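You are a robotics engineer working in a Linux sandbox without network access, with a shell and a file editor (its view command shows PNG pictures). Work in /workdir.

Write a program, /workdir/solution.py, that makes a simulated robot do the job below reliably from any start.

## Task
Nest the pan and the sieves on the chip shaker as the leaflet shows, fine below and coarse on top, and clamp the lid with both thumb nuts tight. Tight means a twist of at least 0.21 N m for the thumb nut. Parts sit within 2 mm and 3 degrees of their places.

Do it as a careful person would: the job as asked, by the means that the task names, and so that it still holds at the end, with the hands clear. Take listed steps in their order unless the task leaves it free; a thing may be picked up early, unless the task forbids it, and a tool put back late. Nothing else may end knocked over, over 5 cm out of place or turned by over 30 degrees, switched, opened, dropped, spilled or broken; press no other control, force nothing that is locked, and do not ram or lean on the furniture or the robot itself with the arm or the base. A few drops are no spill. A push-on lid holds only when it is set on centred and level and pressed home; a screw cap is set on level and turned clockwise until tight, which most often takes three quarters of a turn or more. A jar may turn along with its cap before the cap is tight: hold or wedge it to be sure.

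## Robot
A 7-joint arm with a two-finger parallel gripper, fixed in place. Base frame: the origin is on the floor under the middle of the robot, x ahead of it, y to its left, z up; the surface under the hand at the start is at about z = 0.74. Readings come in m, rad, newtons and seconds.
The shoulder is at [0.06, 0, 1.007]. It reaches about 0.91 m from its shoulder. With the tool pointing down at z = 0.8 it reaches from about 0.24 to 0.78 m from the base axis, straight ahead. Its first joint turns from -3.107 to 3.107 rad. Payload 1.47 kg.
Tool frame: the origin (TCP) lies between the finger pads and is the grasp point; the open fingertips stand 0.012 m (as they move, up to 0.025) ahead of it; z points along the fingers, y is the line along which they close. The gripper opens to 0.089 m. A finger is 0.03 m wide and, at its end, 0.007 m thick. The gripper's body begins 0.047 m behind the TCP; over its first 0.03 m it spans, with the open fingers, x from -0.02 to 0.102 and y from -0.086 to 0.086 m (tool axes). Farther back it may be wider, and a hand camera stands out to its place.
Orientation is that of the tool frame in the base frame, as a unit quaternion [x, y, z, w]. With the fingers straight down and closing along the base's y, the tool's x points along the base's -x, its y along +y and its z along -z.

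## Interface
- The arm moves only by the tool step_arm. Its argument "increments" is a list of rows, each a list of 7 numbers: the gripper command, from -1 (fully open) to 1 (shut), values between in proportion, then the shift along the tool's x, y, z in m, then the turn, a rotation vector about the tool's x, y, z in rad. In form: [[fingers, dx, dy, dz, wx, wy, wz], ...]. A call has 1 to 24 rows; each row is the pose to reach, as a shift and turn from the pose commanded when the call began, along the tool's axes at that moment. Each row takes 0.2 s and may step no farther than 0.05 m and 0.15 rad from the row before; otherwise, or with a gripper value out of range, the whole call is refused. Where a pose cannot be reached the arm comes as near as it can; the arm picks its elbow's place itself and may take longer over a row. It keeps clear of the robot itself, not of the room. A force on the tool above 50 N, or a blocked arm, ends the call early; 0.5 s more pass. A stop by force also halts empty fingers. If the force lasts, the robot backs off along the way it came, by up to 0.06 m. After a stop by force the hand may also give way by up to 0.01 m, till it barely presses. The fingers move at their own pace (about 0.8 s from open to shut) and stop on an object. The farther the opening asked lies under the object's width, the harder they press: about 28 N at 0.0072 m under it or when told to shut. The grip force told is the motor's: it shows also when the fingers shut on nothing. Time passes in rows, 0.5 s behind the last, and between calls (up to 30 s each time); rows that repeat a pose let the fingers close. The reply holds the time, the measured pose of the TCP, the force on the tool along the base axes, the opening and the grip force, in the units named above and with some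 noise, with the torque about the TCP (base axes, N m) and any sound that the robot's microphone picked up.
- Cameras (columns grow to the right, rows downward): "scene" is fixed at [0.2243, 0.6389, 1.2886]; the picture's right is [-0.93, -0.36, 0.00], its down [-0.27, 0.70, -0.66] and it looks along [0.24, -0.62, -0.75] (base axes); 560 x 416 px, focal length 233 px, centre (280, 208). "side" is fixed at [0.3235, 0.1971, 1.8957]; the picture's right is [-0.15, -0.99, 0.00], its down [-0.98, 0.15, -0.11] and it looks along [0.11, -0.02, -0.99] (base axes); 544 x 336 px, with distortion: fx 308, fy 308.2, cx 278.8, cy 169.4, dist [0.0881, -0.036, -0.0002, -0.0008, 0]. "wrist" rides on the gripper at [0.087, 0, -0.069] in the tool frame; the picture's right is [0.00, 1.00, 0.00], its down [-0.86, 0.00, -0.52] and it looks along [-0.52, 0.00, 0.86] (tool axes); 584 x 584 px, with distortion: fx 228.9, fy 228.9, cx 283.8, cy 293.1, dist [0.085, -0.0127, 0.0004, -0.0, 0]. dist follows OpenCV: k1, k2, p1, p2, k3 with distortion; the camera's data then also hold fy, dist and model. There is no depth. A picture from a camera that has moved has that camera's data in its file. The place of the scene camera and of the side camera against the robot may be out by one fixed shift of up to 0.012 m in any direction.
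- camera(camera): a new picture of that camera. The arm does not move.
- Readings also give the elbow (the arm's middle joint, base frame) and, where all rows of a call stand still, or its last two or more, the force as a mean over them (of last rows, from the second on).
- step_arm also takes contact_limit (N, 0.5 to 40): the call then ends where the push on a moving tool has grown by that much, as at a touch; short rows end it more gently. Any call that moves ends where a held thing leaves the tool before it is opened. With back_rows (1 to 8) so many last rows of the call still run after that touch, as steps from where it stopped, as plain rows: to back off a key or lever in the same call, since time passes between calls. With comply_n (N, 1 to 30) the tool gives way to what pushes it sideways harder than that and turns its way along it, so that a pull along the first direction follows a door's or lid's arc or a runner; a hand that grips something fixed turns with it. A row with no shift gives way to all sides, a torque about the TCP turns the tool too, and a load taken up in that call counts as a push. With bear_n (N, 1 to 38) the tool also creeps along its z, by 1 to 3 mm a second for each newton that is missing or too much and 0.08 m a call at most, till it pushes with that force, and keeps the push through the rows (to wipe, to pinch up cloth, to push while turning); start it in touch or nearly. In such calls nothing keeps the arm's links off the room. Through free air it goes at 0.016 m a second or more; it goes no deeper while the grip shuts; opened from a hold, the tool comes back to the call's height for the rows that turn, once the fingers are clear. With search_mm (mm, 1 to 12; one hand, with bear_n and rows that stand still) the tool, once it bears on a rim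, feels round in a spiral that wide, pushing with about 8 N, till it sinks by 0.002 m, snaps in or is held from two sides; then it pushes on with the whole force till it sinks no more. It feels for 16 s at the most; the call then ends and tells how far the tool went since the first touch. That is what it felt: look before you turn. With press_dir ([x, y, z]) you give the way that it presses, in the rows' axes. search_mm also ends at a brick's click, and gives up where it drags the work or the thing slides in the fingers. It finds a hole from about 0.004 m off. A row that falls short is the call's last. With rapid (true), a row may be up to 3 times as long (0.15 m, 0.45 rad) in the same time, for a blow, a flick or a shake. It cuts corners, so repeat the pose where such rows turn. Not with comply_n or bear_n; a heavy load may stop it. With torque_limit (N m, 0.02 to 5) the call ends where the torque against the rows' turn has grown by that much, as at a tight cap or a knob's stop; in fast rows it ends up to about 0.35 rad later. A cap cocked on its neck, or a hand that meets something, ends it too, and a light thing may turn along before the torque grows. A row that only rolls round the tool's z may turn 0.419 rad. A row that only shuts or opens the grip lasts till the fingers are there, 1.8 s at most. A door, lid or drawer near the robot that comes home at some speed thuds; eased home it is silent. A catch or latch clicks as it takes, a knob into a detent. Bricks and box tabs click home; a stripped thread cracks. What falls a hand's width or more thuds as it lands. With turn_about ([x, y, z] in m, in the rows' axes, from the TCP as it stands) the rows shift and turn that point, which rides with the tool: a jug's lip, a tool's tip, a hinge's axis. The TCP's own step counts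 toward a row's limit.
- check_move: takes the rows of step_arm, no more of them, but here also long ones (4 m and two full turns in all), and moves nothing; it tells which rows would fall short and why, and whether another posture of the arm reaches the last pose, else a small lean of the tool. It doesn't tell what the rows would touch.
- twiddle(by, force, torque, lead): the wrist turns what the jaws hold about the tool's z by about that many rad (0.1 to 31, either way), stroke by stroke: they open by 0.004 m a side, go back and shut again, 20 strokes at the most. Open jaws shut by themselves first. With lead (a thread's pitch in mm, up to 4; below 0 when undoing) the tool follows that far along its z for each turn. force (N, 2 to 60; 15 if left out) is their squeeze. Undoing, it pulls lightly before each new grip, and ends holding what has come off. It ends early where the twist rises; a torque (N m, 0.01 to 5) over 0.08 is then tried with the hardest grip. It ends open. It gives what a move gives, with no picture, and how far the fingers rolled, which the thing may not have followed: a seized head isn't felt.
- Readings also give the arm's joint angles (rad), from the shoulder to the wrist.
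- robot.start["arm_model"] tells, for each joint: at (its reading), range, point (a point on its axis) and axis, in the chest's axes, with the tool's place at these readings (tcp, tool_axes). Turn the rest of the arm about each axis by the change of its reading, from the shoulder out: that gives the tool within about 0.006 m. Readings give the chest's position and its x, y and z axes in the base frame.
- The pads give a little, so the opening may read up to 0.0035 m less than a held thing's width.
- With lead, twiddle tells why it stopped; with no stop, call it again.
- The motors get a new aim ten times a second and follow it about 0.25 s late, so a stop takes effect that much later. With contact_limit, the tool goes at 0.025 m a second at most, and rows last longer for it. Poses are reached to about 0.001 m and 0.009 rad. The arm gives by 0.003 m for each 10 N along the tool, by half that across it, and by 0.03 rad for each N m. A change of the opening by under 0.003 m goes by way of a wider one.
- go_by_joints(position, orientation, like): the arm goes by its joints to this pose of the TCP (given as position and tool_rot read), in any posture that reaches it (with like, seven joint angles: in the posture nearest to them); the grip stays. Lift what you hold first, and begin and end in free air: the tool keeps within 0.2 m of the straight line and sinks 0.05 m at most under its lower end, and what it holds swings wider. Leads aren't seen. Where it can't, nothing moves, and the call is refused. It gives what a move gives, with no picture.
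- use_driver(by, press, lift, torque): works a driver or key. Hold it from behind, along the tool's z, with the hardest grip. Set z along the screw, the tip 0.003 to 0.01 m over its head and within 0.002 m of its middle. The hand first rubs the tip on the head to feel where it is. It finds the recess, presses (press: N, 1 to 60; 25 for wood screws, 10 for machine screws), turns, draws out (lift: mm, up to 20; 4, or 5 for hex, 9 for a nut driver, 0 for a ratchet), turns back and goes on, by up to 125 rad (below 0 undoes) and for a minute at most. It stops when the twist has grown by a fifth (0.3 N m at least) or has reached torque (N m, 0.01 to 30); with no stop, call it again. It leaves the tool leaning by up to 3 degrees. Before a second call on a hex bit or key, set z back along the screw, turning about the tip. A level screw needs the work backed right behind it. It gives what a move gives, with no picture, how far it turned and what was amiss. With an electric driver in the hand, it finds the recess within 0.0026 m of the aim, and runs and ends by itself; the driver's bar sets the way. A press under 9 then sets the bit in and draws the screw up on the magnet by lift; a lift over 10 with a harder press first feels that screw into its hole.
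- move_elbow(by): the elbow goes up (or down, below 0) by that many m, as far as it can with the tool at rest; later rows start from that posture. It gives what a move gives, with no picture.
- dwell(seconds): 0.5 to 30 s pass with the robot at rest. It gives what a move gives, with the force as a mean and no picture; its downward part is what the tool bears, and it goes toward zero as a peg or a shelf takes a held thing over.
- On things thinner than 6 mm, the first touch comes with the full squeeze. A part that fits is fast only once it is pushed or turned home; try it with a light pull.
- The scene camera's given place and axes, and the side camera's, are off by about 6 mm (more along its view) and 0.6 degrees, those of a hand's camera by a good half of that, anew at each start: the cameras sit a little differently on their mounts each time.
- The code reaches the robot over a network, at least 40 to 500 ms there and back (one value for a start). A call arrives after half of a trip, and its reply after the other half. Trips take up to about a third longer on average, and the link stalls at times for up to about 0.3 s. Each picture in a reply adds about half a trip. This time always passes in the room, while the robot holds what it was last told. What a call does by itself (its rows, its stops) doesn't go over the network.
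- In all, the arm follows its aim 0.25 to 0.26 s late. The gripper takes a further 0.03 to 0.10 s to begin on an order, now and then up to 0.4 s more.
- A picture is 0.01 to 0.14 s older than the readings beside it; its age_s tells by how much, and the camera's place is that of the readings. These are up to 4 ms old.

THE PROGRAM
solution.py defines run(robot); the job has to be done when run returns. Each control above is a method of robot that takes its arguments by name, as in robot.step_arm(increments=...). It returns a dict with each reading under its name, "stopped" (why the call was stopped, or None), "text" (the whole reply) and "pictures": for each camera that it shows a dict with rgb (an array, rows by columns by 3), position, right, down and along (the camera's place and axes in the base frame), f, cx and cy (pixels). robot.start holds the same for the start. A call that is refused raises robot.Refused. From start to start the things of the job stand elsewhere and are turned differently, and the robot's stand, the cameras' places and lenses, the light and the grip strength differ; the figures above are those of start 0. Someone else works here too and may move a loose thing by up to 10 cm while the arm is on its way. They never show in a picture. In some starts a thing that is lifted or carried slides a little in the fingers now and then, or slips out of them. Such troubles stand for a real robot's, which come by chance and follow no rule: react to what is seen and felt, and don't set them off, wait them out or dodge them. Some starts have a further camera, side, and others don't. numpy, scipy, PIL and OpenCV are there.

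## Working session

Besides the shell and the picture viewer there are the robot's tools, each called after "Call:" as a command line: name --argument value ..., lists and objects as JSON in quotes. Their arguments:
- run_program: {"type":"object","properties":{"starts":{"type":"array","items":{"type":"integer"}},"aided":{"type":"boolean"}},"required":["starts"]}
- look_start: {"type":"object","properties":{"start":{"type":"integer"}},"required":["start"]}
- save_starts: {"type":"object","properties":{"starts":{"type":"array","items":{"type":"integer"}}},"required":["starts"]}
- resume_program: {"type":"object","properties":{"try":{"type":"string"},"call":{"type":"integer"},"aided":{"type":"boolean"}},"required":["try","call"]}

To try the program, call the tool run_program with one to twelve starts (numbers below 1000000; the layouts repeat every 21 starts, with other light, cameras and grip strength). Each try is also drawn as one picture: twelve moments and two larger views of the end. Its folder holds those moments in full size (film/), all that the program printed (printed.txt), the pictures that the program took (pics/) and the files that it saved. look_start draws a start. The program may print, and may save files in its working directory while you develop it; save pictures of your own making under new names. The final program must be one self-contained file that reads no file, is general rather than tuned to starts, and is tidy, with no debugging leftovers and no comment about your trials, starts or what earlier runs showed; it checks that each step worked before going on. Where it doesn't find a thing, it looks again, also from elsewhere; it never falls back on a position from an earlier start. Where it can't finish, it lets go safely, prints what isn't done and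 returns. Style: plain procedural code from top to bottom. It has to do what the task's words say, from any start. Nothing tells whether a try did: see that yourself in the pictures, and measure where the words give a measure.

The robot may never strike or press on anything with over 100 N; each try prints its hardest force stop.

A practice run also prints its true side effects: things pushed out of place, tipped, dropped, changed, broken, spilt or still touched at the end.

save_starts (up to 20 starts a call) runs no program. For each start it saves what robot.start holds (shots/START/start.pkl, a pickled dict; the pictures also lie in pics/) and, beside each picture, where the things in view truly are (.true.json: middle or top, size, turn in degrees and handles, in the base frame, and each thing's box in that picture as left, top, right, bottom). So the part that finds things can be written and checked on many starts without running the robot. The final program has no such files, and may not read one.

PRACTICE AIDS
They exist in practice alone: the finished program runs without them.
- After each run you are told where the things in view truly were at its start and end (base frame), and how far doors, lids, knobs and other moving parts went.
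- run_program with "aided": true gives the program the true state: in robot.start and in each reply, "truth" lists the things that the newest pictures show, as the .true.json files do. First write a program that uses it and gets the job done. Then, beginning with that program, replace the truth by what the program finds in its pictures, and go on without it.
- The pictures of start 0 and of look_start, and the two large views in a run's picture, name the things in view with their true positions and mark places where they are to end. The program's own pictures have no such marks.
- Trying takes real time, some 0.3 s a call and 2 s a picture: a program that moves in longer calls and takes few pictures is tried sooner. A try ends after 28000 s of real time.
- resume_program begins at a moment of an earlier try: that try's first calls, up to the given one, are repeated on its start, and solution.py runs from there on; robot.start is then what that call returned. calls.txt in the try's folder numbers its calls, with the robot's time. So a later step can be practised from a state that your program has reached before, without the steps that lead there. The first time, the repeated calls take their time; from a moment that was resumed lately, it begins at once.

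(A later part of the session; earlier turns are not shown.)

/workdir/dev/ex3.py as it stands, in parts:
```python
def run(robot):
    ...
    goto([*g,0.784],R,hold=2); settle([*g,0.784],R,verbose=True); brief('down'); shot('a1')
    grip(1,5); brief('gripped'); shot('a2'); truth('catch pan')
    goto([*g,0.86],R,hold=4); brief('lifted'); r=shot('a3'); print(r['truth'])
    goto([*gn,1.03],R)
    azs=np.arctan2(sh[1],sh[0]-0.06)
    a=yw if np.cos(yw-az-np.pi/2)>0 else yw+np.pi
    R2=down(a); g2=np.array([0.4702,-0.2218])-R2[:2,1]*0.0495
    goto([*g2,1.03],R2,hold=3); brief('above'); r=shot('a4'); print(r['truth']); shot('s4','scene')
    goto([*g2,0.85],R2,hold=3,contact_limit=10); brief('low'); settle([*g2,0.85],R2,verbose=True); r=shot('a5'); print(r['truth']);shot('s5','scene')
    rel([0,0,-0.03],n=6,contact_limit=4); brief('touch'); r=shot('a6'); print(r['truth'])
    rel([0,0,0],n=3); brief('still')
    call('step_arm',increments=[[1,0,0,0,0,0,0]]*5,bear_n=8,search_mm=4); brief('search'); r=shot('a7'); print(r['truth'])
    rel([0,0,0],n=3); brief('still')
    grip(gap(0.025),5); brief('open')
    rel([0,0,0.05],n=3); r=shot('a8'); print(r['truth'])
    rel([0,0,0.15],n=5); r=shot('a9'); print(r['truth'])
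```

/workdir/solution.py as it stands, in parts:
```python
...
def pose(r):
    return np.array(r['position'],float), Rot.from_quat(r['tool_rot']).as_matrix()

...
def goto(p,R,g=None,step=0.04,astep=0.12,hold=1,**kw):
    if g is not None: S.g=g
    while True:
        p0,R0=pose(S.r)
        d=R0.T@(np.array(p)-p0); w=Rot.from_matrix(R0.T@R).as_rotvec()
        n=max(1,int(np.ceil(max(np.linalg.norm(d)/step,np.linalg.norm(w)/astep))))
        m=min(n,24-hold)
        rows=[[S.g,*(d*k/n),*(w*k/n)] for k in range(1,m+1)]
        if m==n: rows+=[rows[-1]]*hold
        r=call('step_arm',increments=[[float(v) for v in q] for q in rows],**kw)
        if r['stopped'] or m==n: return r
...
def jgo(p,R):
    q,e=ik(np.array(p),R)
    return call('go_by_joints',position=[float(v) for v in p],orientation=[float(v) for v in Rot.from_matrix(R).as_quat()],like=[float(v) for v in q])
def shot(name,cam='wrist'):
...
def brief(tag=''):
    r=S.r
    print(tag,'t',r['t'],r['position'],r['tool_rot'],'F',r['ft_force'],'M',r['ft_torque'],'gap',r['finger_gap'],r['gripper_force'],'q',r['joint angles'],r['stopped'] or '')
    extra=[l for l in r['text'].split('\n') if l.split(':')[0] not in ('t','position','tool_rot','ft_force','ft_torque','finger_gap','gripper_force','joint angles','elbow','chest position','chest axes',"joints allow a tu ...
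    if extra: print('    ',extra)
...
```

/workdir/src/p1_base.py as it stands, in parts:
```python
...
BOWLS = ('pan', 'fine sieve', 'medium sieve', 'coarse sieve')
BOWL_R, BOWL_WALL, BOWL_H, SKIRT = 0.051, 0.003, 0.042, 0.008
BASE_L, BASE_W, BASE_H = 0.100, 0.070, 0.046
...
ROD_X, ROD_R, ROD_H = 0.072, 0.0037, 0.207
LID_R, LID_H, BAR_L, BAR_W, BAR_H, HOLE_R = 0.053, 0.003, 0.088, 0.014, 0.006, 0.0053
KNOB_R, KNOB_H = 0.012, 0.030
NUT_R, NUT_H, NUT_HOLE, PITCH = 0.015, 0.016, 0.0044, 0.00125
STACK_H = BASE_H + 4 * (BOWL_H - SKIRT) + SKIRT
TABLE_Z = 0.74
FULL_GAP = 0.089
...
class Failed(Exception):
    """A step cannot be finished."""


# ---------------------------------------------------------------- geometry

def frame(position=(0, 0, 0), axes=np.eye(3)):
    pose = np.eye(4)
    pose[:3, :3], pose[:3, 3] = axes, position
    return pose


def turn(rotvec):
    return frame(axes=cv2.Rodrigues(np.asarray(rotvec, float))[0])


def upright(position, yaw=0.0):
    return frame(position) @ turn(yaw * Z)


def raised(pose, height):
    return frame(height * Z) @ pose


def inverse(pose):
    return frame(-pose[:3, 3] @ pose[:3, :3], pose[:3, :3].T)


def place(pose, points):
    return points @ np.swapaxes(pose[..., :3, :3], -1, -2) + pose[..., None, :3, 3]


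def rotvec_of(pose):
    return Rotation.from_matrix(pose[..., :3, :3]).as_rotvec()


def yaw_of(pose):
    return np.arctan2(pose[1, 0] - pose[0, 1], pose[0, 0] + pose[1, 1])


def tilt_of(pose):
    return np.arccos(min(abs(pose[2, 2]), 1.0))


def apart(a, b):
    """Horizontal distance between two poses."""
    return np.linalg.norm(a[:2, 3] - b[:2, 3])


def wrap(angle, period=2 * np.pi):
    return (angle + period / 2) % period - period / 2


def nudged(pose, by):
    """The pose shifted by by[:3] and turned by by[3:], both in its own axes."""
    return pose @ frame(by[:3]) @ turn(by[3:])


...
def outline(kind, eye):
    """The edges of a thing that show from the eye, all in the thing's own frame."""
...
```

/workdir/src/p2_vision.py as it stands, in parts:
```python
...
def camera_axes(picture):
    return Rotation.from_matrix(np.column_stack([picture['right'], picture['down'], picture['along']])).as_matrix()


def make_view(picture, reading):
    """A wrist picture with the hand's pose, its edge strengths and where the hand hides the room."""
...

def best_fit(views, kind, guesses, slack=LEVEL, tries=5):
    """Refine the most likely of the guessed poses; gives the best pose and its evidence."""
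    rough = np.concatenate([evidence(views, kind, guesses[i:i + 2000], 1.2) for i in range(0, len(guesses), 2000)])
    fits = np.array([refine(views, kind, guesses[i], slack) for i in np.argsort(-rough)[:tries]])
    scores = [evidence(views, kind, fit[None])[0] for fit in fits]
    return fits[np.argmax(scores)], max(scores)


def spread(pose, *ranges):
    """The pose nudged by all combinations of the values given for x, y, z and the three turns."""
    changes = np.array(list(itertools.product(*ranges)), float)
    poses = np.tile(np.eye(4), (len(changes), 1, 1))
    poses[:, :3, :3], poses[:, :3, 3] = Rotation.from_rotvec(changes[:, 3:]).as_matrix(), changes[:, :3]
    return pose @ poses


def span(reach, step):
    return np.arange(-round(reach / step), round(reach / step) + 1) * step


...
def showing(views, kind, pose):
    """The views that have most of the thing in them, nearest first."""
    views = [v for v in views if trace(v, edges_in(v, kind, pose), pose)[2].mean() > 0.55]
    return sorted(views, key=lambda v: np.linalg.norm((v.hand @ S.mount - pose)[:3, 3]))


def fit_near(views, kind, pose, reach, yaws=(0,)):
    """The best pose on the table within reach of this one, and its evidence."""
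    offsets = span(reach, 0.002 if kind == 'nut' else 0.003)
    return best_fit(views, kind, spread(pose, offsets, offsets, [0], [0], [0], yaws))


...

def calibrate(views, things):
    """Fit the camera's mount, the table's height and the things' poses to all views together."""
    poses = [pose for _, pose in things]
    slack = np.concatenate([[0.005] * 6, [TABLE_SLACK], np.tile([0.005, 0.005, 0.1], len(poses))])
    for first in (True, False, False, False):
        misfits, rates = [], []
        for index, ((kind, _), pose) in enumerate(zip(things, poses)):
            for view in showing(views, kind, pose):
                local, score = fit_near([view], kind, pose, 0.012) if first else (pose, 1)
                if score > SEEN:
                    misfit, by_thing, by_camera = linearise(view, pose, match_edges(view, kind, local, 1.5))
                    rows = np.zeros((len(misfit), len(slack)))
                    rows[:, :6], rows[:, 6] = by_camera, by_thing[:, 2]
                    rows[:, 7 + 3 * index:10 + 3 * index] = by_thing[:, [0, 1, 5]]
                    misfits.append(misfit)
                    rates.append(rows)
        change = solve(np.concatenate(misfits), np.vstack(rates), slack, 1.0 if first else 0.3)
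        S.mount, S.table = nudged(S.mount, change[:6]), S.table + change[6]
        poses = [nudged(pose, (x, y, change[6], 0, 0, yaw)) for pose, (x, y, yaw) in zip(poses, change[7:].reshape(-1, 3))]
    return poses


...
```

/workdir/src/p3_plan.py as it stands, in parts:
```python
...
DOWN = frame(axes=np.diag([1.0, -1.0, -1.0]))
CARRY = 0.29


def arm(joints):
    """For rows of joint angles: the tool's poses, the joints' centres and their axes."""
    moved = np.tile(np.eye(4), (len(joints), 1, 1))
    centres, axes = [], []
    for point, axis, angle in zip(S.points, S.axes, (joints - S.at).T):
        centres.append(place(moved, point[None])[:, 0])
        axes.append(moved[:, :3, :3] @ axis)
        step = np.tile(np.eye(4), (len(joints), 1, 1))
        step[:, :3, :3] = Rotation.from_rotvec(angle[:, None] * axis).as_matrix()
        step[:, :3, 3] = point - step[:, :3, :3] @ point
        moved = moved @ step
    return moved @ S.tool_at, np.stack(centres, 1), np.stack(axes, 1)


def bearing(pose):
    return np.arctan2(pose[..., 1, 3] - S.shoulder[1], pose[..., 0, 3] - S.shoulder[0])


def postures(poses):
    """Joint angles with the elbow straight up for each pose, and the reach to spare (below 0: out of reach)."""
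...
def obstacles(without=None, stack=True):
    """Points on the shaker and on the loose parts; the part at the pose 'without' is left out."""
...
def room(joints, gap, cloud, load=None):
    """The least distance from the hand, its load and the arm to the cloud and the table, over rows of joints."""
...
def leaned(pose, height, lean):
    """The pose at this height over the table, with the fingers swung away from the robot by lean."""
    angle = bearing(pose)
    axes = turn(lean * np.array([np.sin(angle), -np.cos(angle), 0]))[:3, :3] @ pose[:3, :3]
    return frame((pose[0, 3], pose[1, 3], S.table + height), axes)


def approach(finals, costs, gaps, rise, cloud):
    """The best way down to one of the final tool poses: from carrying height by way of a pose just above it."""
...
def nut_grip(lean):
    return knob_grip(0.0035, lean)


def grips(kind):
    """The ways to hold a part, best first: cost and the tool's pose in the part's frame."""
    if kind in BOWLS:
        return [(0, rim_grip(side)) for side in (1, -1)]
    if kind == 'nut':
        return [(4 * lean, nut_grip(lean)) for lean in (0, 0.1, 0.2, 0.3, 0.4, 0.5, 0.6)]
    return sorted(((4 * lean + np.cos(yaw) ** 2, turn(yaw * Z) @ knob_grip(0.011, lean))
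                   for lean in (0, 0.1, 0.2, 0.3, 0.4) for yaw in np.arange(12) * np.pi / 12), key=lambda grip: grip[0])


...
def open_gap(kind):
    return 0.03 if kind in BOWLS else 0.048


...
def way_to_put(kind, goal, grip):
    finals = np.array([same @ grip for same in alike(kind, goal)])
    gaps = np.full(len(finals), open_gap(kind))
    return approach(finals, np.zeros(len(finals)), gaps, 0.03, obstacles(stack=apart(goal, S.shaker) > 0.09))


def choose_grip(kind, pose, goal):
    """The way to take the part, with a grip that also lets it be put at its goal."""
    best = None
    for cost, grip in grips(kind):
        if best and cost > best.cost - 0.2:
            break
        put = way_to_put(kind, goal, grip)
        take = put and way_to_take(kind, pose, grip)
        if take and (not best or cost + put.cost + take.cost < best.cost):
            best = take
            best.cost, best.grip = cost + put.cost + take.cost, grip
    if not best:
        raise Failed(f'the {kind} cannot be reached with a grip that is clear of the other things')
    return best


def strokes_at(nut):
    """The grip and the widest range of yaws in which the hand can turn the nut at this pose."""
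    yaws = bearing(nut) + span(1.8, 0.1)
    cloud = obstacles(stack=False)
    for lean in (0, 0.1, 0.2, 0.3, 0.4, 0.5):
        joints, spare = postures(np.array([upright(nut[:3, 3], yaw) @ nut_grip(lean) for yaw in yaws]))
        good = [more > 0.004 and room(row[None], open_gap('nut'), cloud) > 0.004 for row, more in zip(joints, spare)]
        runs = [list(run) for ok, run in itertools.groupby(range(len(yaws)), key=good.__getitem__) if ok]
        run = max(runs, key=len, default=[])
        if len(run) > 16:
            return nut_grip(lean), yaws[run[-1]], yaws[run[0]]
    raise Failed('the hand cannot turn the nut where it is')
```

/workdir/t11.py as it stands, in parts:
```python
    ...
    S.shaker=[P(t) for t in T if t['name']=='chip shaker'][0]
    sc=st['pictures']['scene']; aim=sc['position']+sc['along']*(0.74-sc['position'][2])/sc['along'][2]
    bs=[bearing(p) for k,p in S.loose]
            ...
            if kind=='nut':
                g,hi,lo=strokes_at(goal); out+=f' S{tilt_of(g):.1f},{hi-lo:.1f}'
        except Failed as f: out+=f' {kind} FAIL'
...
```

```bash
cd /workdir; python3 - <<'E'
s=open('src/p3_plan.py').read()
s=s.replace('''def grips(kind):
    """The ways to hold a part, best first: cost and the tool's pose in the part's frame."""''','''def grips(kind, goal):
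    """The ways to hold a part, best first: cost and the tool's pose in the part's frame."""''')
s=s.replace('''        return [(4 * lean, nut_grip(lean)) for lean in (0, 0.1, 0.2, 0.3, 0.4, 0.5, 0.6)]
''','''        least = tilt_of(turning_grip(goal)[0]) - 0.01
        return [(4 * lean, nut_grip(lean)) for lean in NUT_LEANS if lean > least]
''')
s=s.replace("in grips(kind):","in grips(kind, goal):")
s=s.replace("CARRY = 0.29\n","CARRY = 0.29\nNUT_LEANS = (0, 0.1, 0.2, 0.3, 0.4, 0.5, 0.6)\n")
a=s.index('def strokes_at')
s=s[:a]+'''def turning_range(nut, grip):
    """The widest range of yaws, highest first, in which the hand can turn the nut with this grip."""
    yaws = bearing(nut) + span(1.9, 0.1) - yaw_of(grip @ DOWN)
    cloud = obstacles(stack=False)
    joints, spare = postures(np.array([upright(nut[:3, 3], yaw) @ grip for yaw in yaws]))
    good = [more > 0.004 and room(row[None], open_gap('nut'), cloud) > 0.004 for row, more in zip(joints, spare)]
    runs = [list(run) for ok, run in itertools.groupby(range(len(yaws)), key=good.__getitem__) if ok]
    run = max(runs, key=len, default=[0])
    return yaws[run[-1]], yaws[run[0]]


def turning_grip(nut):
    """The most upright grip that leaves room for good strokes, and its range of yaws."""
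    for lean in NUT_LEANS:
        high, low = turning_range(nut, nut_grip(lean))
        if high - low > 1.65:
            return nut_grip(lean), high, low
    raise Failed('the hand cannot turn the nut where it is')


def goal_of(step):
    """Where the part of this step belongs; a nut's goal is where it starts on its rod."""
    if step < 4:
        return raised(S.shaker, BASE_H + step * (BOWL_H - SKIRT))
    if step == 4:
        return raised(S.shaker, STACK_H)
    return S.shaker @ frame((ROD_X if step == 5 else -ROD_X, 0, ROD_H - LEAD_IN))


def free_spot(part):
    """A clear place within easy reach, among the places where the parts stood and so on the table."""
    cloud = obstacles(part)[:, :2]
    spots = np.array([a + share * (b - a) for a, b in itertools.combinations(S.on_table, 2)
                      for share in np.linspace(0, 1, 13)])
    clear = np.linalg.norm(spots[:, None] - cloud, axis=2).min(1)
    out = np.linalg.norm(spots - S.shoulder[:2], axis=1)
    from_shaker = np.linalg.norm(spots - S.shaker[:2, 3], axis=1)
    merit = np.minimum(clear, 0.12) - np.maximum(np.abs(out - 0.48) - 0.1, 0) - np.maximum(0.22 - from_shaker, 0)
    return upright((*spots[np.argmax(merit)], S.table))
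'''
open('src/p3_plan.py','w').write(s)
s=open('src/p1_base.py').read()
s=s.replace("NUT_R, NUT_H, NUT_HOLE, PITCH = 0.015, 0.016, 0.0044, 0.00125","NUT_R, NUT_H, NUT_HOLE, LEAD_IN, PITCH = 0.015, 0.016, 0.0044, 0.004, 0.00125")
s=s.replace("BOWL_R, BOWL_WALL,","PARTS = (*BOWLS, 'lid', 'nut', 'nut')\nBOWL_R, BOWL_WALL,",1)
s=s.replace('''    """A step cannot be finished."""
''','''    """A step cannot be finished."""


class Lost(Exception):
    """The part is not, or no longer, in the fingers."""
''')
open('src/p1_base.py','w').write(s)
E
cat > src/p4_act.py <<'E'


# ---------------------------------------------------------------- moving

def hand():
    return frame(S.reading['position'], Rotation.from_quat(S.reading['tool_rot']).as_matrix())


def command(name, **arguments):
    """Run a control and keep its readings; notices when the part has left the fingers."""
    S.reading = getattr(S.robot, name)(**arguments)
    if S.held and S.reading['finger_gap'] < 0.6 * grip_width(S.held):
        S.held = None
        raise Lost
    return S.reading['stopped']


def grip_width(kind):
    return {'nut': 0.029, 'lid': 0.025}.get(kind, 0.004)


def step(rows, **options):
    fingers = float(np.clip(1 - 2 * S.gap / FULL_GAP, -1, 1))
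    return command('step_arm', increments=[[fingers, *np.round(row, 6).tolist()] for row in rows], **options)


def set_gap(gap):
    S.gap = gap
    step(np.zeros((2, 6)))


def move(target, pace=0.03, **options):
    """Go straight to the pose, at most pace in a row; tells why it stopped early, if it did."""
    for _ in range(6):
        change = inverse(hand()) @ target
        way = np.concatenate([change[:3, 3], rotvec_of(change)])
        count = int(max(np.linalg.norm(way[:3]) / pace, np.linalg.norm(way[3:]) / 0.12)) + 1
        rows = [way * k / count for k in range(1, min(count, 23) + 1)]
        stopped = step(rows + rows[-1:], **options)
        if stopped or count <= 23:
            break
    return stopped


def settle(target, tolerance=0.0004):
    """Take up what the motors leave of a move."""
    for _ in range(5):
        change = inverse(hand()) @ target
        if np.linalg.norm(change[:3, 3] * (1, 1, 0.6)) < tolerance and np.linalg.norm(rotvec_of(change)) < 0.008:
            break
        move(target)


def rise():
    """Go up to carrying height, leaning the hand as far as the reach calls for."""
    here = hand()
    if here[2, 3] < S.table + CARRY - 0.01:
        tops = np.array([leaned(here, CARRY, lean) for lean in (0, 0.08, 0.16, 0.24, 0.32, 0.4)])
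        spare = postures(tops)[1]
        move(raised(here, min(0.03, S.table + CARRY - here[2, 3])))
        move(tops[np.argmax(spare >= 0)])


def travel(target):
    """Go by the joints to a pose at carrying height or above, over the top where something is in the way."""
    rise()
    start, end = np.array(S.reading['joint angles']), postures(target[None])[0][0]
    legs = [(target, end)]
    load = None
    if S.held:
        edges = place(S.load, outline(S.held, Z)[:, :3] * (1, 1, 0)), place(S.load, outline(S.held, Z)[:, :3])
        load = np.array([np.vstack(edges).min(0), np.vstack(edges).max(0)])
    if S.shaker is not None and room(np.linspace(start, end, 25)[2:-2], S.reading['finger_gap'], obstacles(), load) < 0.012:
        middle = arm((start + end)[None] / 2)[0][0]
        out = middle[:2, 3] - S.shoulder[:2]
        middle[:3, 3] = (*(S.shoulder[:2] + out * min(1, 0.58 / np.linalg.norm(out))), S.table + CARRY + 0.09)
        legs.insert(0, (middle, postures(middle[None])[0][0]))
    for pose, joints in legs:
        try:
            command('go_by_joints', position=pose[:3, 3].tolist(), like=joints.tolist(),
                    orientation=Rotation.from_matrix(pose[:3, :3]).as_quat().tolist())
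        except S.robot.Refused:
            move(pose)
    if np.linalg.norm((hand() - target)[:3, 3]) > 0.01:
        raise Failed('the arm did not get where it was sent')


def look():
    return make_view(S.robot.camera(camera='wrist')['pictures']['wrist'], S.reading)


# ---------------------------------------------------------------- keeping track of the things

def note_parts(views):
    """Update the loose parts from these views; gives those that were seen."""
    seen, kept = [], []
    for kind in dict.fromkeys(S.left):
        wanted = S.left.count(kind)
        found = [pose for _, pose in find(views, kind)][:wanted]
        others = [pose for name, pose in S.loose if name == kind and all(apart(pose, new) > 0.02 for new in found)]
        others.sort(key=lambda pose: len(showing(views, kind, pose)))
        seen += [(kind, pose) for pose in found]
        kept += [(kind, pose) for pose in others[:wanted - len(found)]]
    S.loose = seen + kept
    return seen


def outlook(angle, out=0.5, height=0.38, lean=0.35):
    position = (*(S.shoulder[:2] + out * np.array([np.cos(angle), np.sin(angle)])), S.table + height)
    return upright(position, angle) @ DOWN @ turn(lean * Y)


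def survey(needed):
    """Look over the table, from more and more places, till the needed things are all seen."""
    rounds = ([outlook(S.ahead + angle) for angle in (0.7, 0, -0.7)],
              [outlook(S.ahead + angle, 0.34, 0.36, 0.2) for angle in (-1.1, -0.35, 0.35, 1.1)],
              [outlook(S.ahead + angle, 0.68, 0.36, 0.5) for angle in (1.3, 0.8, 0.3, -0.3, -0.8, -1.3)])
    views = []
    for poses in rounds:
        set_gap(FULL_GAP if views else 0.03)
        for pose in sorted(poses, key=lambda pose: apart(pose, poses[0 if bearing(hand()) > S.ahead else -1])):
            travel(pose)
            views.append(look())
        names = [kind for kind, _ in note_parts(views)]
        if 'shaker' in needed:
            for _, S.shaker in find(views, 'shaker')[:1]:
                names.append('shaker')
        missing = [kind for kind in needed if names.count(kind) < needed.count(kind)]
        if not missing:
            return views
    raise Failed(f'the {missing[0]} is not to be seen')


def shaker_views():
    """Pictures of the shaker from above, with the camera on three sides of it."""
    views = []
    for swing in (1.9, 0, -1.9):
        out = np.linalg.norm(S.shaker[:2, 3] - S.shoulder[:2])
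        travel(outlook(bearing(S.shaker), min(out, 0.63), CARRY, 0) @ turn(swing * Z))
        views.append(look())
    return views


def take_stock():
    """Find the shaker and all the parts, and calibrate the wrist camera on them."""
    views = survey(['shaker', *PARTS])
    set_gap(0.02)
    views += shaker_views()
    S.shaker, *poses = calibrate(views, [('shaker', S.shaker)] + S.loose)
    S.loose = [(kind, pose) for (kind, _), pose in zip(S.loose, poses)]
    S.on_table = [pose[:2, 3] for pose in poses]


# ---------------------------------------------------------------- taking a part

def see_load():
    """Measure how the part sits in the fingers, where it may have slid or swivelled."""
    view, pads = look(), frame(0.012 * Z)
    slides = spread(view.hand @ pads, span(0.008, 0.002), [0], span(0.012, 0.002), [0], span(0.42, 0.07), [0])
    slack = np.array([0.005, 0.0002, 0.005, 0.005, 0.1, 0.02]) if S.held == 'nut' else FREE
    pose, score = best_fit([view], S.held, slides @ inverse(pads) @ S.load, slack)
    if score > SEEN:
        S.load = inverse(view.hand) @ pose
    return view


def locate(kind, goal, near=None):
    """Bring the hand over a loose part of this kind, with the part in sight; gives its pose and the way to take it."""
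    for _ in range(6):
        known = [pose for name, pose in S.loose if name == kind]
        pose = min(known, key=lambda pose: apart(pose, goal if near is None else near))
        way = choose_grip(kind, pose, goal)
        travel(way.hover)
        seen = [new for name, new in note_parts([look()]) if name == kind]
        if any(apart(new, pose) < 0.004 for new in seen):
            return pose, choose_grip(kind, pose, goal)
        if not seen:
            survey([kind])
    raise Failed(f'the {kind} does not stay where it is seen')


def grasp(kind, pose, way):
    """From above, take a last look at the part, close the fingers on it and lift it."""
    set_gap(way.gap)
    travel(way.hover)
    move(raised(way.final, 0.055))
    seen, score = fit_near([look()], kind, pose, 0.006, span(0.06, 0.03) if kind == 'lid' else [0])
    if score < SEEN:
        raise Lost
    final = (seen @ inverse(pose) if kind == 'lid' else frame((seen - pose)[:3, 3])) @ way.final
    settle(raised(final, 0.035), 0.001)
    if move(raised(final, 0.003), 0.005, contact_limit=4):
        raise Lost
    settle(final, 0.0006)
    set_gap(0)
    if abs(S.reading['finger_gap'] / grip_width(kind) - 1) > (1.2 if kind in BOWLS else 0.15):
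        raise Lost
    S.held, S.load = kind, inverse(way.grip)
    S.loose = [(name, other) for name, other in S.loose if apart(other, pose) > 0.012]
    move(raised(final, 0.055), 0.015)
    see_load()
    move(way.hover)


def let_go():
    kind, S.held = S.held, None
    set_gap(open_gap(kind))


# ---------------------------------------------------------------- putting a part in its place

def above(goal):
    """How far the held part is above its goal."""
    return (hand() @ S.load - goal)[2, 3]


def insert(goal, depth):
    """Lower the held part into its seat, which it enters depth above the goal; tells whether it went in."""
    for _ in range(3):
        move(raised(goal, depth + 0.012) @ inverse(S.load))
        see_load()
        settle(raised(goal, depth + 0.003) @ inverse(S.load))
        move(raised(goal, 0.0005) @ inverse(S.load), 0.0015, contact_limit=3)
        if above(goal) > depth / 2:
            step(np.zeros((2, 6)), bear_n=8, search_mm=4, press_dir=(-Z @ hand()[:3, :3]).tolist())
            see_load()
        if above(goal) < depth / 2:
            return True
    move(raised(hand(), depth + 0.012))
    return False


def bring(kind, goal):
    """Carry the held part over its goal; gives the goal, turned as suits the arm."""
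    way = way_to_put(kind, goal, inverse(S.load))
    if not way:
        raise Failed(f'the {kind} cannot be brought to its place as it sits in the hand')
    travel(way.hover)
    goal = way.final @ S.load
    see_load()
    return goal


def stack(kind, goal):
    """Seat the held bowl or lid on the shaker's axis and let go of it."""
    goal = bring(kind, goal)
    if not insert(goal, ROD_H - STACK_H - LID_H if kind == 'lid' else SKIRT):
        raise Failed(f'the {kind} does not go into its seat')
    settle(raised(goal, 0.0005) @ inverse(S.load), 0.0003)
    let_go()
    move(raised(hand(), 0.05), 0.015)
    view = look()
    seen, score = best_fit([view], kind, spread(goal, *[span(0.006, 0.003)] * 2, [0, 0.004, 0.008], [0], [0], [0]), FREE)
    return seen


def set_down(kind, spot):
    spot = bring(kind, spot)
    move(raised(spot, 0.02) @ inverse(S.load))
    move(raised(spot, -0.001) @ inverse(S.load), 0.002, contact_limit=3)
    let_go()
    S.loose.append((kind, spot))
    move(raised(hand(), 0.05), 0.015)


def fetch(kind, goal, near=None):
    for _ in range(6):
        try:
            return grasp(kind, *locate(kind, goal, near))
        except Lost:
            set_gap(open_gap(kind))
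            rise()
    raise Failed(f'the {kind} could not be picked up')


# ---------------------------------------------------------------- the nuts

FLAT = np.pi / 6


def swing(axis, angle, pace, **options):
    """Turn the hand about the upright line through axis, anticlockwise from above; gives the angle turned."""
    start = hand()
    upright_hand = tilt_of(start) < 0.02
    about = -Z if upright_hand else Z @ start[:3, :3]
    centre = np.zeros(3) if upright_hand else place(inverse(start), axis[None])[0]
    count = min(int(abs(angle) / (pace if upright_hand else min(pace, 0.14))) + 1, 23)
    spins = np.outer(np.arange(1, count + 1) * angle / count, about)
    rows = np.hstack([centre - Rotation.from_rotvec(spins).apply(centre), spins])
    stopped = step([*rows, rows[-1]], **options)
    return wrap(yaw_of(hand() @ inverse(start)) - angle / 2) + angle / 2, stopped


def screwed(nut, angle):
    """The nut's pose after a clockwise turn by angle."""
    return nudged(nut, (0, 0, -PITCH * angle / (2 * np.pi), 0, 0, -angle))


def start_nut(goal):
    """Set the held nut on its rod and give it a first turn; gives its pose."""
    high, low = turning_range(goal, inverse(S.load))
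    goal = upright(goal[:3, 3], high)
    way = approach((goal @ inverse(S.load))[None], np.zeros(1), [open_gap('nut')], 0.03, obstacles(stack=False))
    travel(way.hover)
    if not insert(goal, LEAD_IN):
        raise Failed('the nut does not go onto its rod')
    move(raised(hand(), -0.002), 0.001, contact_limit=3)
    turned, _ = swing(goal[:3, 3], -min(high - low, np.pi), 0.14, torque_limit=0.15)
    let_go()
    return screwed(goal, -turned)


def see_nut(nut):
    """The nut's pose on its rod, from a picture."""
    guesses = spread(nut, [0], [0], span(0.006, 0.001), [0], [0], [-0.17, 0, 0.17])
    return best_fit([look()], 'nut', guesses, np.array([0, 0, 0.005, 0, 0, 0.1]))


def stroke(nut, turning, angle, pace, torque):
    """Grip the nut on two flats and turn it clockwise; gives its new pose and whether the twist stopped it."""
    grip, high, low = turning
    start = high - (high - yaw_of(nut)) % FLAT
    swing(nut[:3, 3], wrap(start - yaw_of(hand() @ inverse(grip)) - (high - low) / 2) + (high - low) / 2, 0.4)
    settle(upright(nut[:3, 3], start) @ grip, 0.0005)
    set_gap(0)
    turned, stopped = swing(nut[:3, 3], -min(angle, start - low, np.pi, 23 * pace), pace, torque_limit=torque)
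    set_gap(0.044)
    return screwed(upright(nut[:3, 3], start), -turned), stopped


def run_down(nut, spare):
    """Turn the nut down till it is spare above the lid's bar."""
    turning = turning_grip(nut)
    settle(upright(nut[:3, 3], yaw_of(hand() @ DOWN)) @ turning[0], 0.001)
    for count in range(40):
        if count % 4 == 0:
            nut, score = see_nut(nut)
        left = (nut[2, 3] - S.table - STACK_H - BAR_H - spare) / PITCH * 2 * np.pi
        if left < 0.5:
            return nut
        nut, stopped = stroke(nut, turning, left, 0.28, 0.15)
        if stopped:
            return nut
    raise Failed('the nut does not go down its rod')


def tighten(nut):
    turning = turning_grip(nut)
    grip, high, low = turning
    final = upright(nut[:3, 3], high) @ grip
    if apart(hand(), nut) > 0.03:
        way = approach(final[None], np.zeros(1), [open_gap('nut')], 0.03, obstacles(stack=False))
        travel(way.hover)
        move(raised(final, 0.025))
        settle(raised(final, 0.02), 0.001)
        move(final, 0.004, contact_limit=4)
    for _ in range(20):
        nut, stopped = stroke(nut, turning, np.pi, 0.05, 0.28)
        if stopped:
            see_nut(nut)
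            return nut
    raise Failed('the nut does not get tight')
E
cat > src/p5_setup.py <<'E'


# ---------------------------------------------------------------- the job

def set_up(robot):
    """Take the arm's and the cameras' data from the start."""
    start = robot.start
    model, picture, scene = start['arm_model'], start['pictures']['wrist'], start['pictures']['scene']
    chest = frame(start['chest position'])
    S.robot, S.reading, S.gap = robot, start, start['finger_gap']
    S.at, S.limits, S.axes = (np.array(model[key], float) for key in ('at', 'range', 'axis'))
    S.axes /= np.linalg.norm(S.axes, axis=1, keepdims=True)
    S.points = place(chest, np.array(model['point']))
    S.tool_at = chest @ frame(model['tcp'], Rotation.from_matrix(np.transpose(model['tool_axes'])).as_matrix())
    S.shoulder = S.points[1]
    S.arm_length = np.linalg.norm(np.diff(S.points[[1, 3, 5]], axis=0), axis=1).sum()
    S.mount = inverse(hand()) @ frame(picture['position'], camera_axes(picture))
    S.told_axes = S.mount[:3, :3].copy()
    S.ahead = bearing(frame(scene['position'] + scene['along'] * (TABLE_Z - scene['position'][2]) / scene['along'][2]))
    S.white = np.array([200, 195, 195], np.float32)
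    S.table, S.shaker, S.stack, S.lid_on = TABLE_Z, None, 0, False
    S.loose, S.left = [], list(PARTS)
    S.held, S.load = None, None


def bring_closer():
    """Move the parts that the finished stack would bar the way to."""
    barred = []
    S.stack, S.lid_on = STACK_H, True
    for kind, pose in S.loose:
        try:
            if kind == 'nut':
                choose_grip(kind, pose, goal_of(5))
        except Failed:
            barred.append((kind, pose))
    S.stack, S.lid_on = 0, False
    for kind, pose in barred:
        spot = free_spot(pose)
        fetch(kind, spot, pose)
        set_down(kind, spot)


def do_job():
    move(raised(hand(), max(0, S.table + 0.36 - hand()[2, 3])))
    take_stock()
    bring_closer()
    nuts = []
    for index, kind in enumerate(PARTS):
        goal = goal_of(index)
        for _ in range(4):
            try:
                fetch(kind, goal)
                if kind == 'nut':
                    nuts.append(run_down(start_nut(goal), 0.0008))
                else:
                    stack(kind, goal)
                break
            except Lost:
                set_gap(open_gap(kind))
                survey([kind])
        else:
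            raise Failed(f'the {kind} keeps slipping out of the fingers')
        S.left.remove(kind)
        if kind in BOWLS:
            S.stack = goal[2, 3] - S.table + BOWL_H
        S.lid_on |= kind == 'lid'
    for i in (1, 0, 1):
        nuts[i] = tighten(nuts[i])


def run(robot):
    set_up(robot)
    try:
        do_job()
    except Failed as reason:
        print('Not done:', reason)
    rise()
E
cat > dev/debug.py <<'E'


# ======== practice-only tracing (not part of the final program)
import pickle as _pickle, time as _time, traceback as _tb, sys as _sys
np.set_printoptions(precision=4, suppress=True, linewidth=200)
_D = SimpleNamespace(n=0, depth=0, calls=0, truth=None, out=open('trace.txt', 'w', buffering=1))
def _log(*a):
    print(f"{S.reading['t']:6.1f} #{_D.calls:<4d}" + ' ' * _D.depth, *a, file=_D.out)
def _fmt(v):
    if isinstance(v, np.ndarray) and v.shape == (4, 4):
        return f"<{v[0,3]:.4f} {v[1,3]:.4f} {v[2,3]:.4f} y{np.degrees(yaw_of(v if v[2,2]>0 else v@DOWN)):.1f} t{np.degrees(tilt_of(v)):.1f}{'' if v[2,2]>0 else ' v'}>"
    if isinstance(v, SimpleNamespace):
        return f"way({_fmt(v.final)} c{v.clear:.3f})" if hasattr(v, 'final') else f'view{getattr(v,"n","")}'
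    if isinstance(v, (list, tuple)): return '[' + ', '.join(map(_fmt, v)) + ']'
    if isinstance(v, np.ndarray): return str(v) if v.size < 8 else f'arr{v.shape}'
    if isinstance(v, (float, np.floating)): return f'{v:.4f}'
    return str(v)[:60]
def _trace(name, args=True, enter=True):
    if name not in globals(): return
    f = globals()[name]
    def g(*a, **k):
        if enter: _log('>', name, _fmt(a) if args else '')
        _D.depth += 1
        try: r = f(*a, **k)
        except BaseException as e:
            _D.depth -= 1; _log('!', name, repr(e)); raise
        _D.depth -= 1
        if r is not None or not enter: _log('<', name, '' if enter or not args else _fmt(a), '=', _fmt(r))
        return r
    globals()[name] = g
_command = command
def command(name, **k):
    try: return _command(name, **k)
    finally:
        _D.calls += 1
        r = S.reading
        extra = [l for l in r['text'].split('\n') if l.split(':')[0] not in ('t','position','tool_rot','ft_force','ft_torque','finger_gap','gripper_force','joint angles','elbow','chest position','chest axes',"joints allow a turn about the tool's z of",'stopped','truth') and not l.startswith('stopped')]
        _log(name[:4], len(k.get('increments', [])), {a: b for a, b in k.items() if a in ('contact_limit','torque_limit','search_mm','bear_n')} or '', _fmt(hand()), 'F', r['ft_force'], 'M', r['ft_torque'], 'g', r['finger_gap'], 'j3', r['joint angles'][2], (r['stopped'] or '')[:70], ' | '.join(extra)[:250])
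def look():
    r = S.robot.camera(camera='wrist'); _D.calls += 1
    pic = r['pictures']['wrist']
    state = {k: v for k, v in S.reading.items() if k not in ('pictures', 'truth')}
    jpg = cv2.imencode('.png', pic['rgb'])[1]
    _pickle.dump(dict(pic={k: v for k, v in pic.items() if k != 'rgb'}, png=jpg, state=state, truth=r.get('truth'),
                      S={k: v for k, v in vars(S).items() if k not in ('robot', 'reading')}, where=[f.name for f in _tb.extract_stack() if f.name not in ('g',)][-6:]), open(f'v{_D.n:03d}.pkl', 'wb'))
    view = make_view(pic, S.reading); view.n = _D.n; _D.n += 1
    tr = ''
    if r.get('truth'):
        old = _D.truth or {}
        for t in r['truth']:
            key = (t['name'], tuple(t['centre']), t['tilt'])
            if key not in old: tr += f" {t['name']}{t['centre']}y{t['yaw']}t{t['tilt']}"
            old[key] = 1
        _D.truth = old
    _log('look', view.n, tr)
    return view
for _n in ('survey','take_stock','locate','grasp','insert','bring','stack','set_down','fetch','start_nut','run_down','tighten','stroke','bring_closer','check_shaker','right_up','seat','fit_part'): _trace(_n)
for _n in ('best_fit','note_parts','choose_grip','calibrate','see_nut','turning_grip','seated','grown_twist'): _trace(_n, args=_n in ('choose_grip',), enter=False)
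_find = find
def find(*a, **k):
    global best_fit
    keep, best_fit = best_fit, _best_fit_plain
    try: return _find(*a, **k)
    finally: best_fit = keep
_calibrate = calibrate
def calibrate(*a):
    global best_fit
    keep, best_fit = best_fit, _best_fit_plain
    try: return _calibrate(*a)
    finally:
        best_fit = keep; _log('mount', S.mount[:3, 3], 'table', S.table)
_see_load = see_load
def see_load(*a):
    r = _see_load(*a); _log('load', S.load[:3, 3], rotvec_of(S.load @ DOWN), 'axis', S.load[:3,2]); return r
_run = run
def run(robot):
    try: _run(robot)
    except Exception:
        print(_tb.format_exc()[-900:])
    print('end t', S.reading['t'], 'views', _D.n, 'cpu', round(_time.process_time()))
E
cat > build.sh <<'E'
#!/bin/bash
cd /workdir
cat src/p*.py > solution.py
if [ "$1" != final ]; then echo -e "\n\n_best_fit_plain = best_fit" >> solution.py; cat dev/debug.py >> solution.py; [ -n "$2" ] && cat "$2" >> solution.py; fi
python3 -m py_compile solution.py && echo built
E
chmod +x build.sh; ./build.sh; python3 -m pyflakes solution.py 2>/dev/null | head; sed -i 's/strokes_at(goal)/turning_grip(goal)/' t11.py; python3 t11.py 3 6
```

```text
built
 3 fk 0.8 2.1 aim -1.00 0.28 | pan L0.0/0.0 c39,11 fine L0.0/0.0 c39,14 medi L0.3/0.5 c29,15 coar L0.0/0.0 c39,16 lid L0.1/0.1 c32,30 y90 nut L0.0/0.0 c24,17 S0.0,3.8 nut L0.4/0.4 c22,21 S0.4,2.0 6.0s
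 6 fk 0.4 1.2 aim -0.79 0.33 | pan L0.0/0.0 c39,14 fine L0.0/0.0 c33,13 medi L0.3/0.5 c29,20 coar L0.0/0.1 c39,17 lid L0.0/0.0 c32,29 y90 nut L0.0/0.0 c24,17 S0.0,3.8 nut FAIL 4.9s
```

```bash
cd /workdir; python3 - <<'E'
s=open('src/p4_act.py').read()
a=s.index('def swing('); b=s.index('def screwed(')
s=s[:a]+'''def swing(axis, angle, pace, **options):
    """Turn the hand about the upright line through axis, anticlockwise from above; gives the angle turned."""
    rolls = pace > 0.14 and tilt_of(hand()) < 0.02
    count = int(abs(angle) / (pace if rolls else min(pace, 0.14))) + 1
    turned, stopped = 0, None
    for rows in np.array_split(np.full(count, angle / count), max(count // 24, int(abs(angle) / 3.15)) + 1):
        start = hand()
        centre = np.zeros(3) if rolls else place(inverse(start), axis[None])[0]
        spins = np.outer(np.cumsum(rows), -Z if rolls else Z @ start[:3, :3])
        rows = np.hstack([centre - Rotation.from_rotvec(spins).apply(centre), spins])
        stopped = step([*rows, rows[-1]], **options)
        turned += wrap(yaw_of(hand() @ inverse(start)) - np.sign(angle)) + np.sign(angle)
        if stopped:
            break
    return turned, stopped


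'''+s[b:]
open('src/p4_act.py','w').write(s)
E
./build.sh
```

```text
built
```

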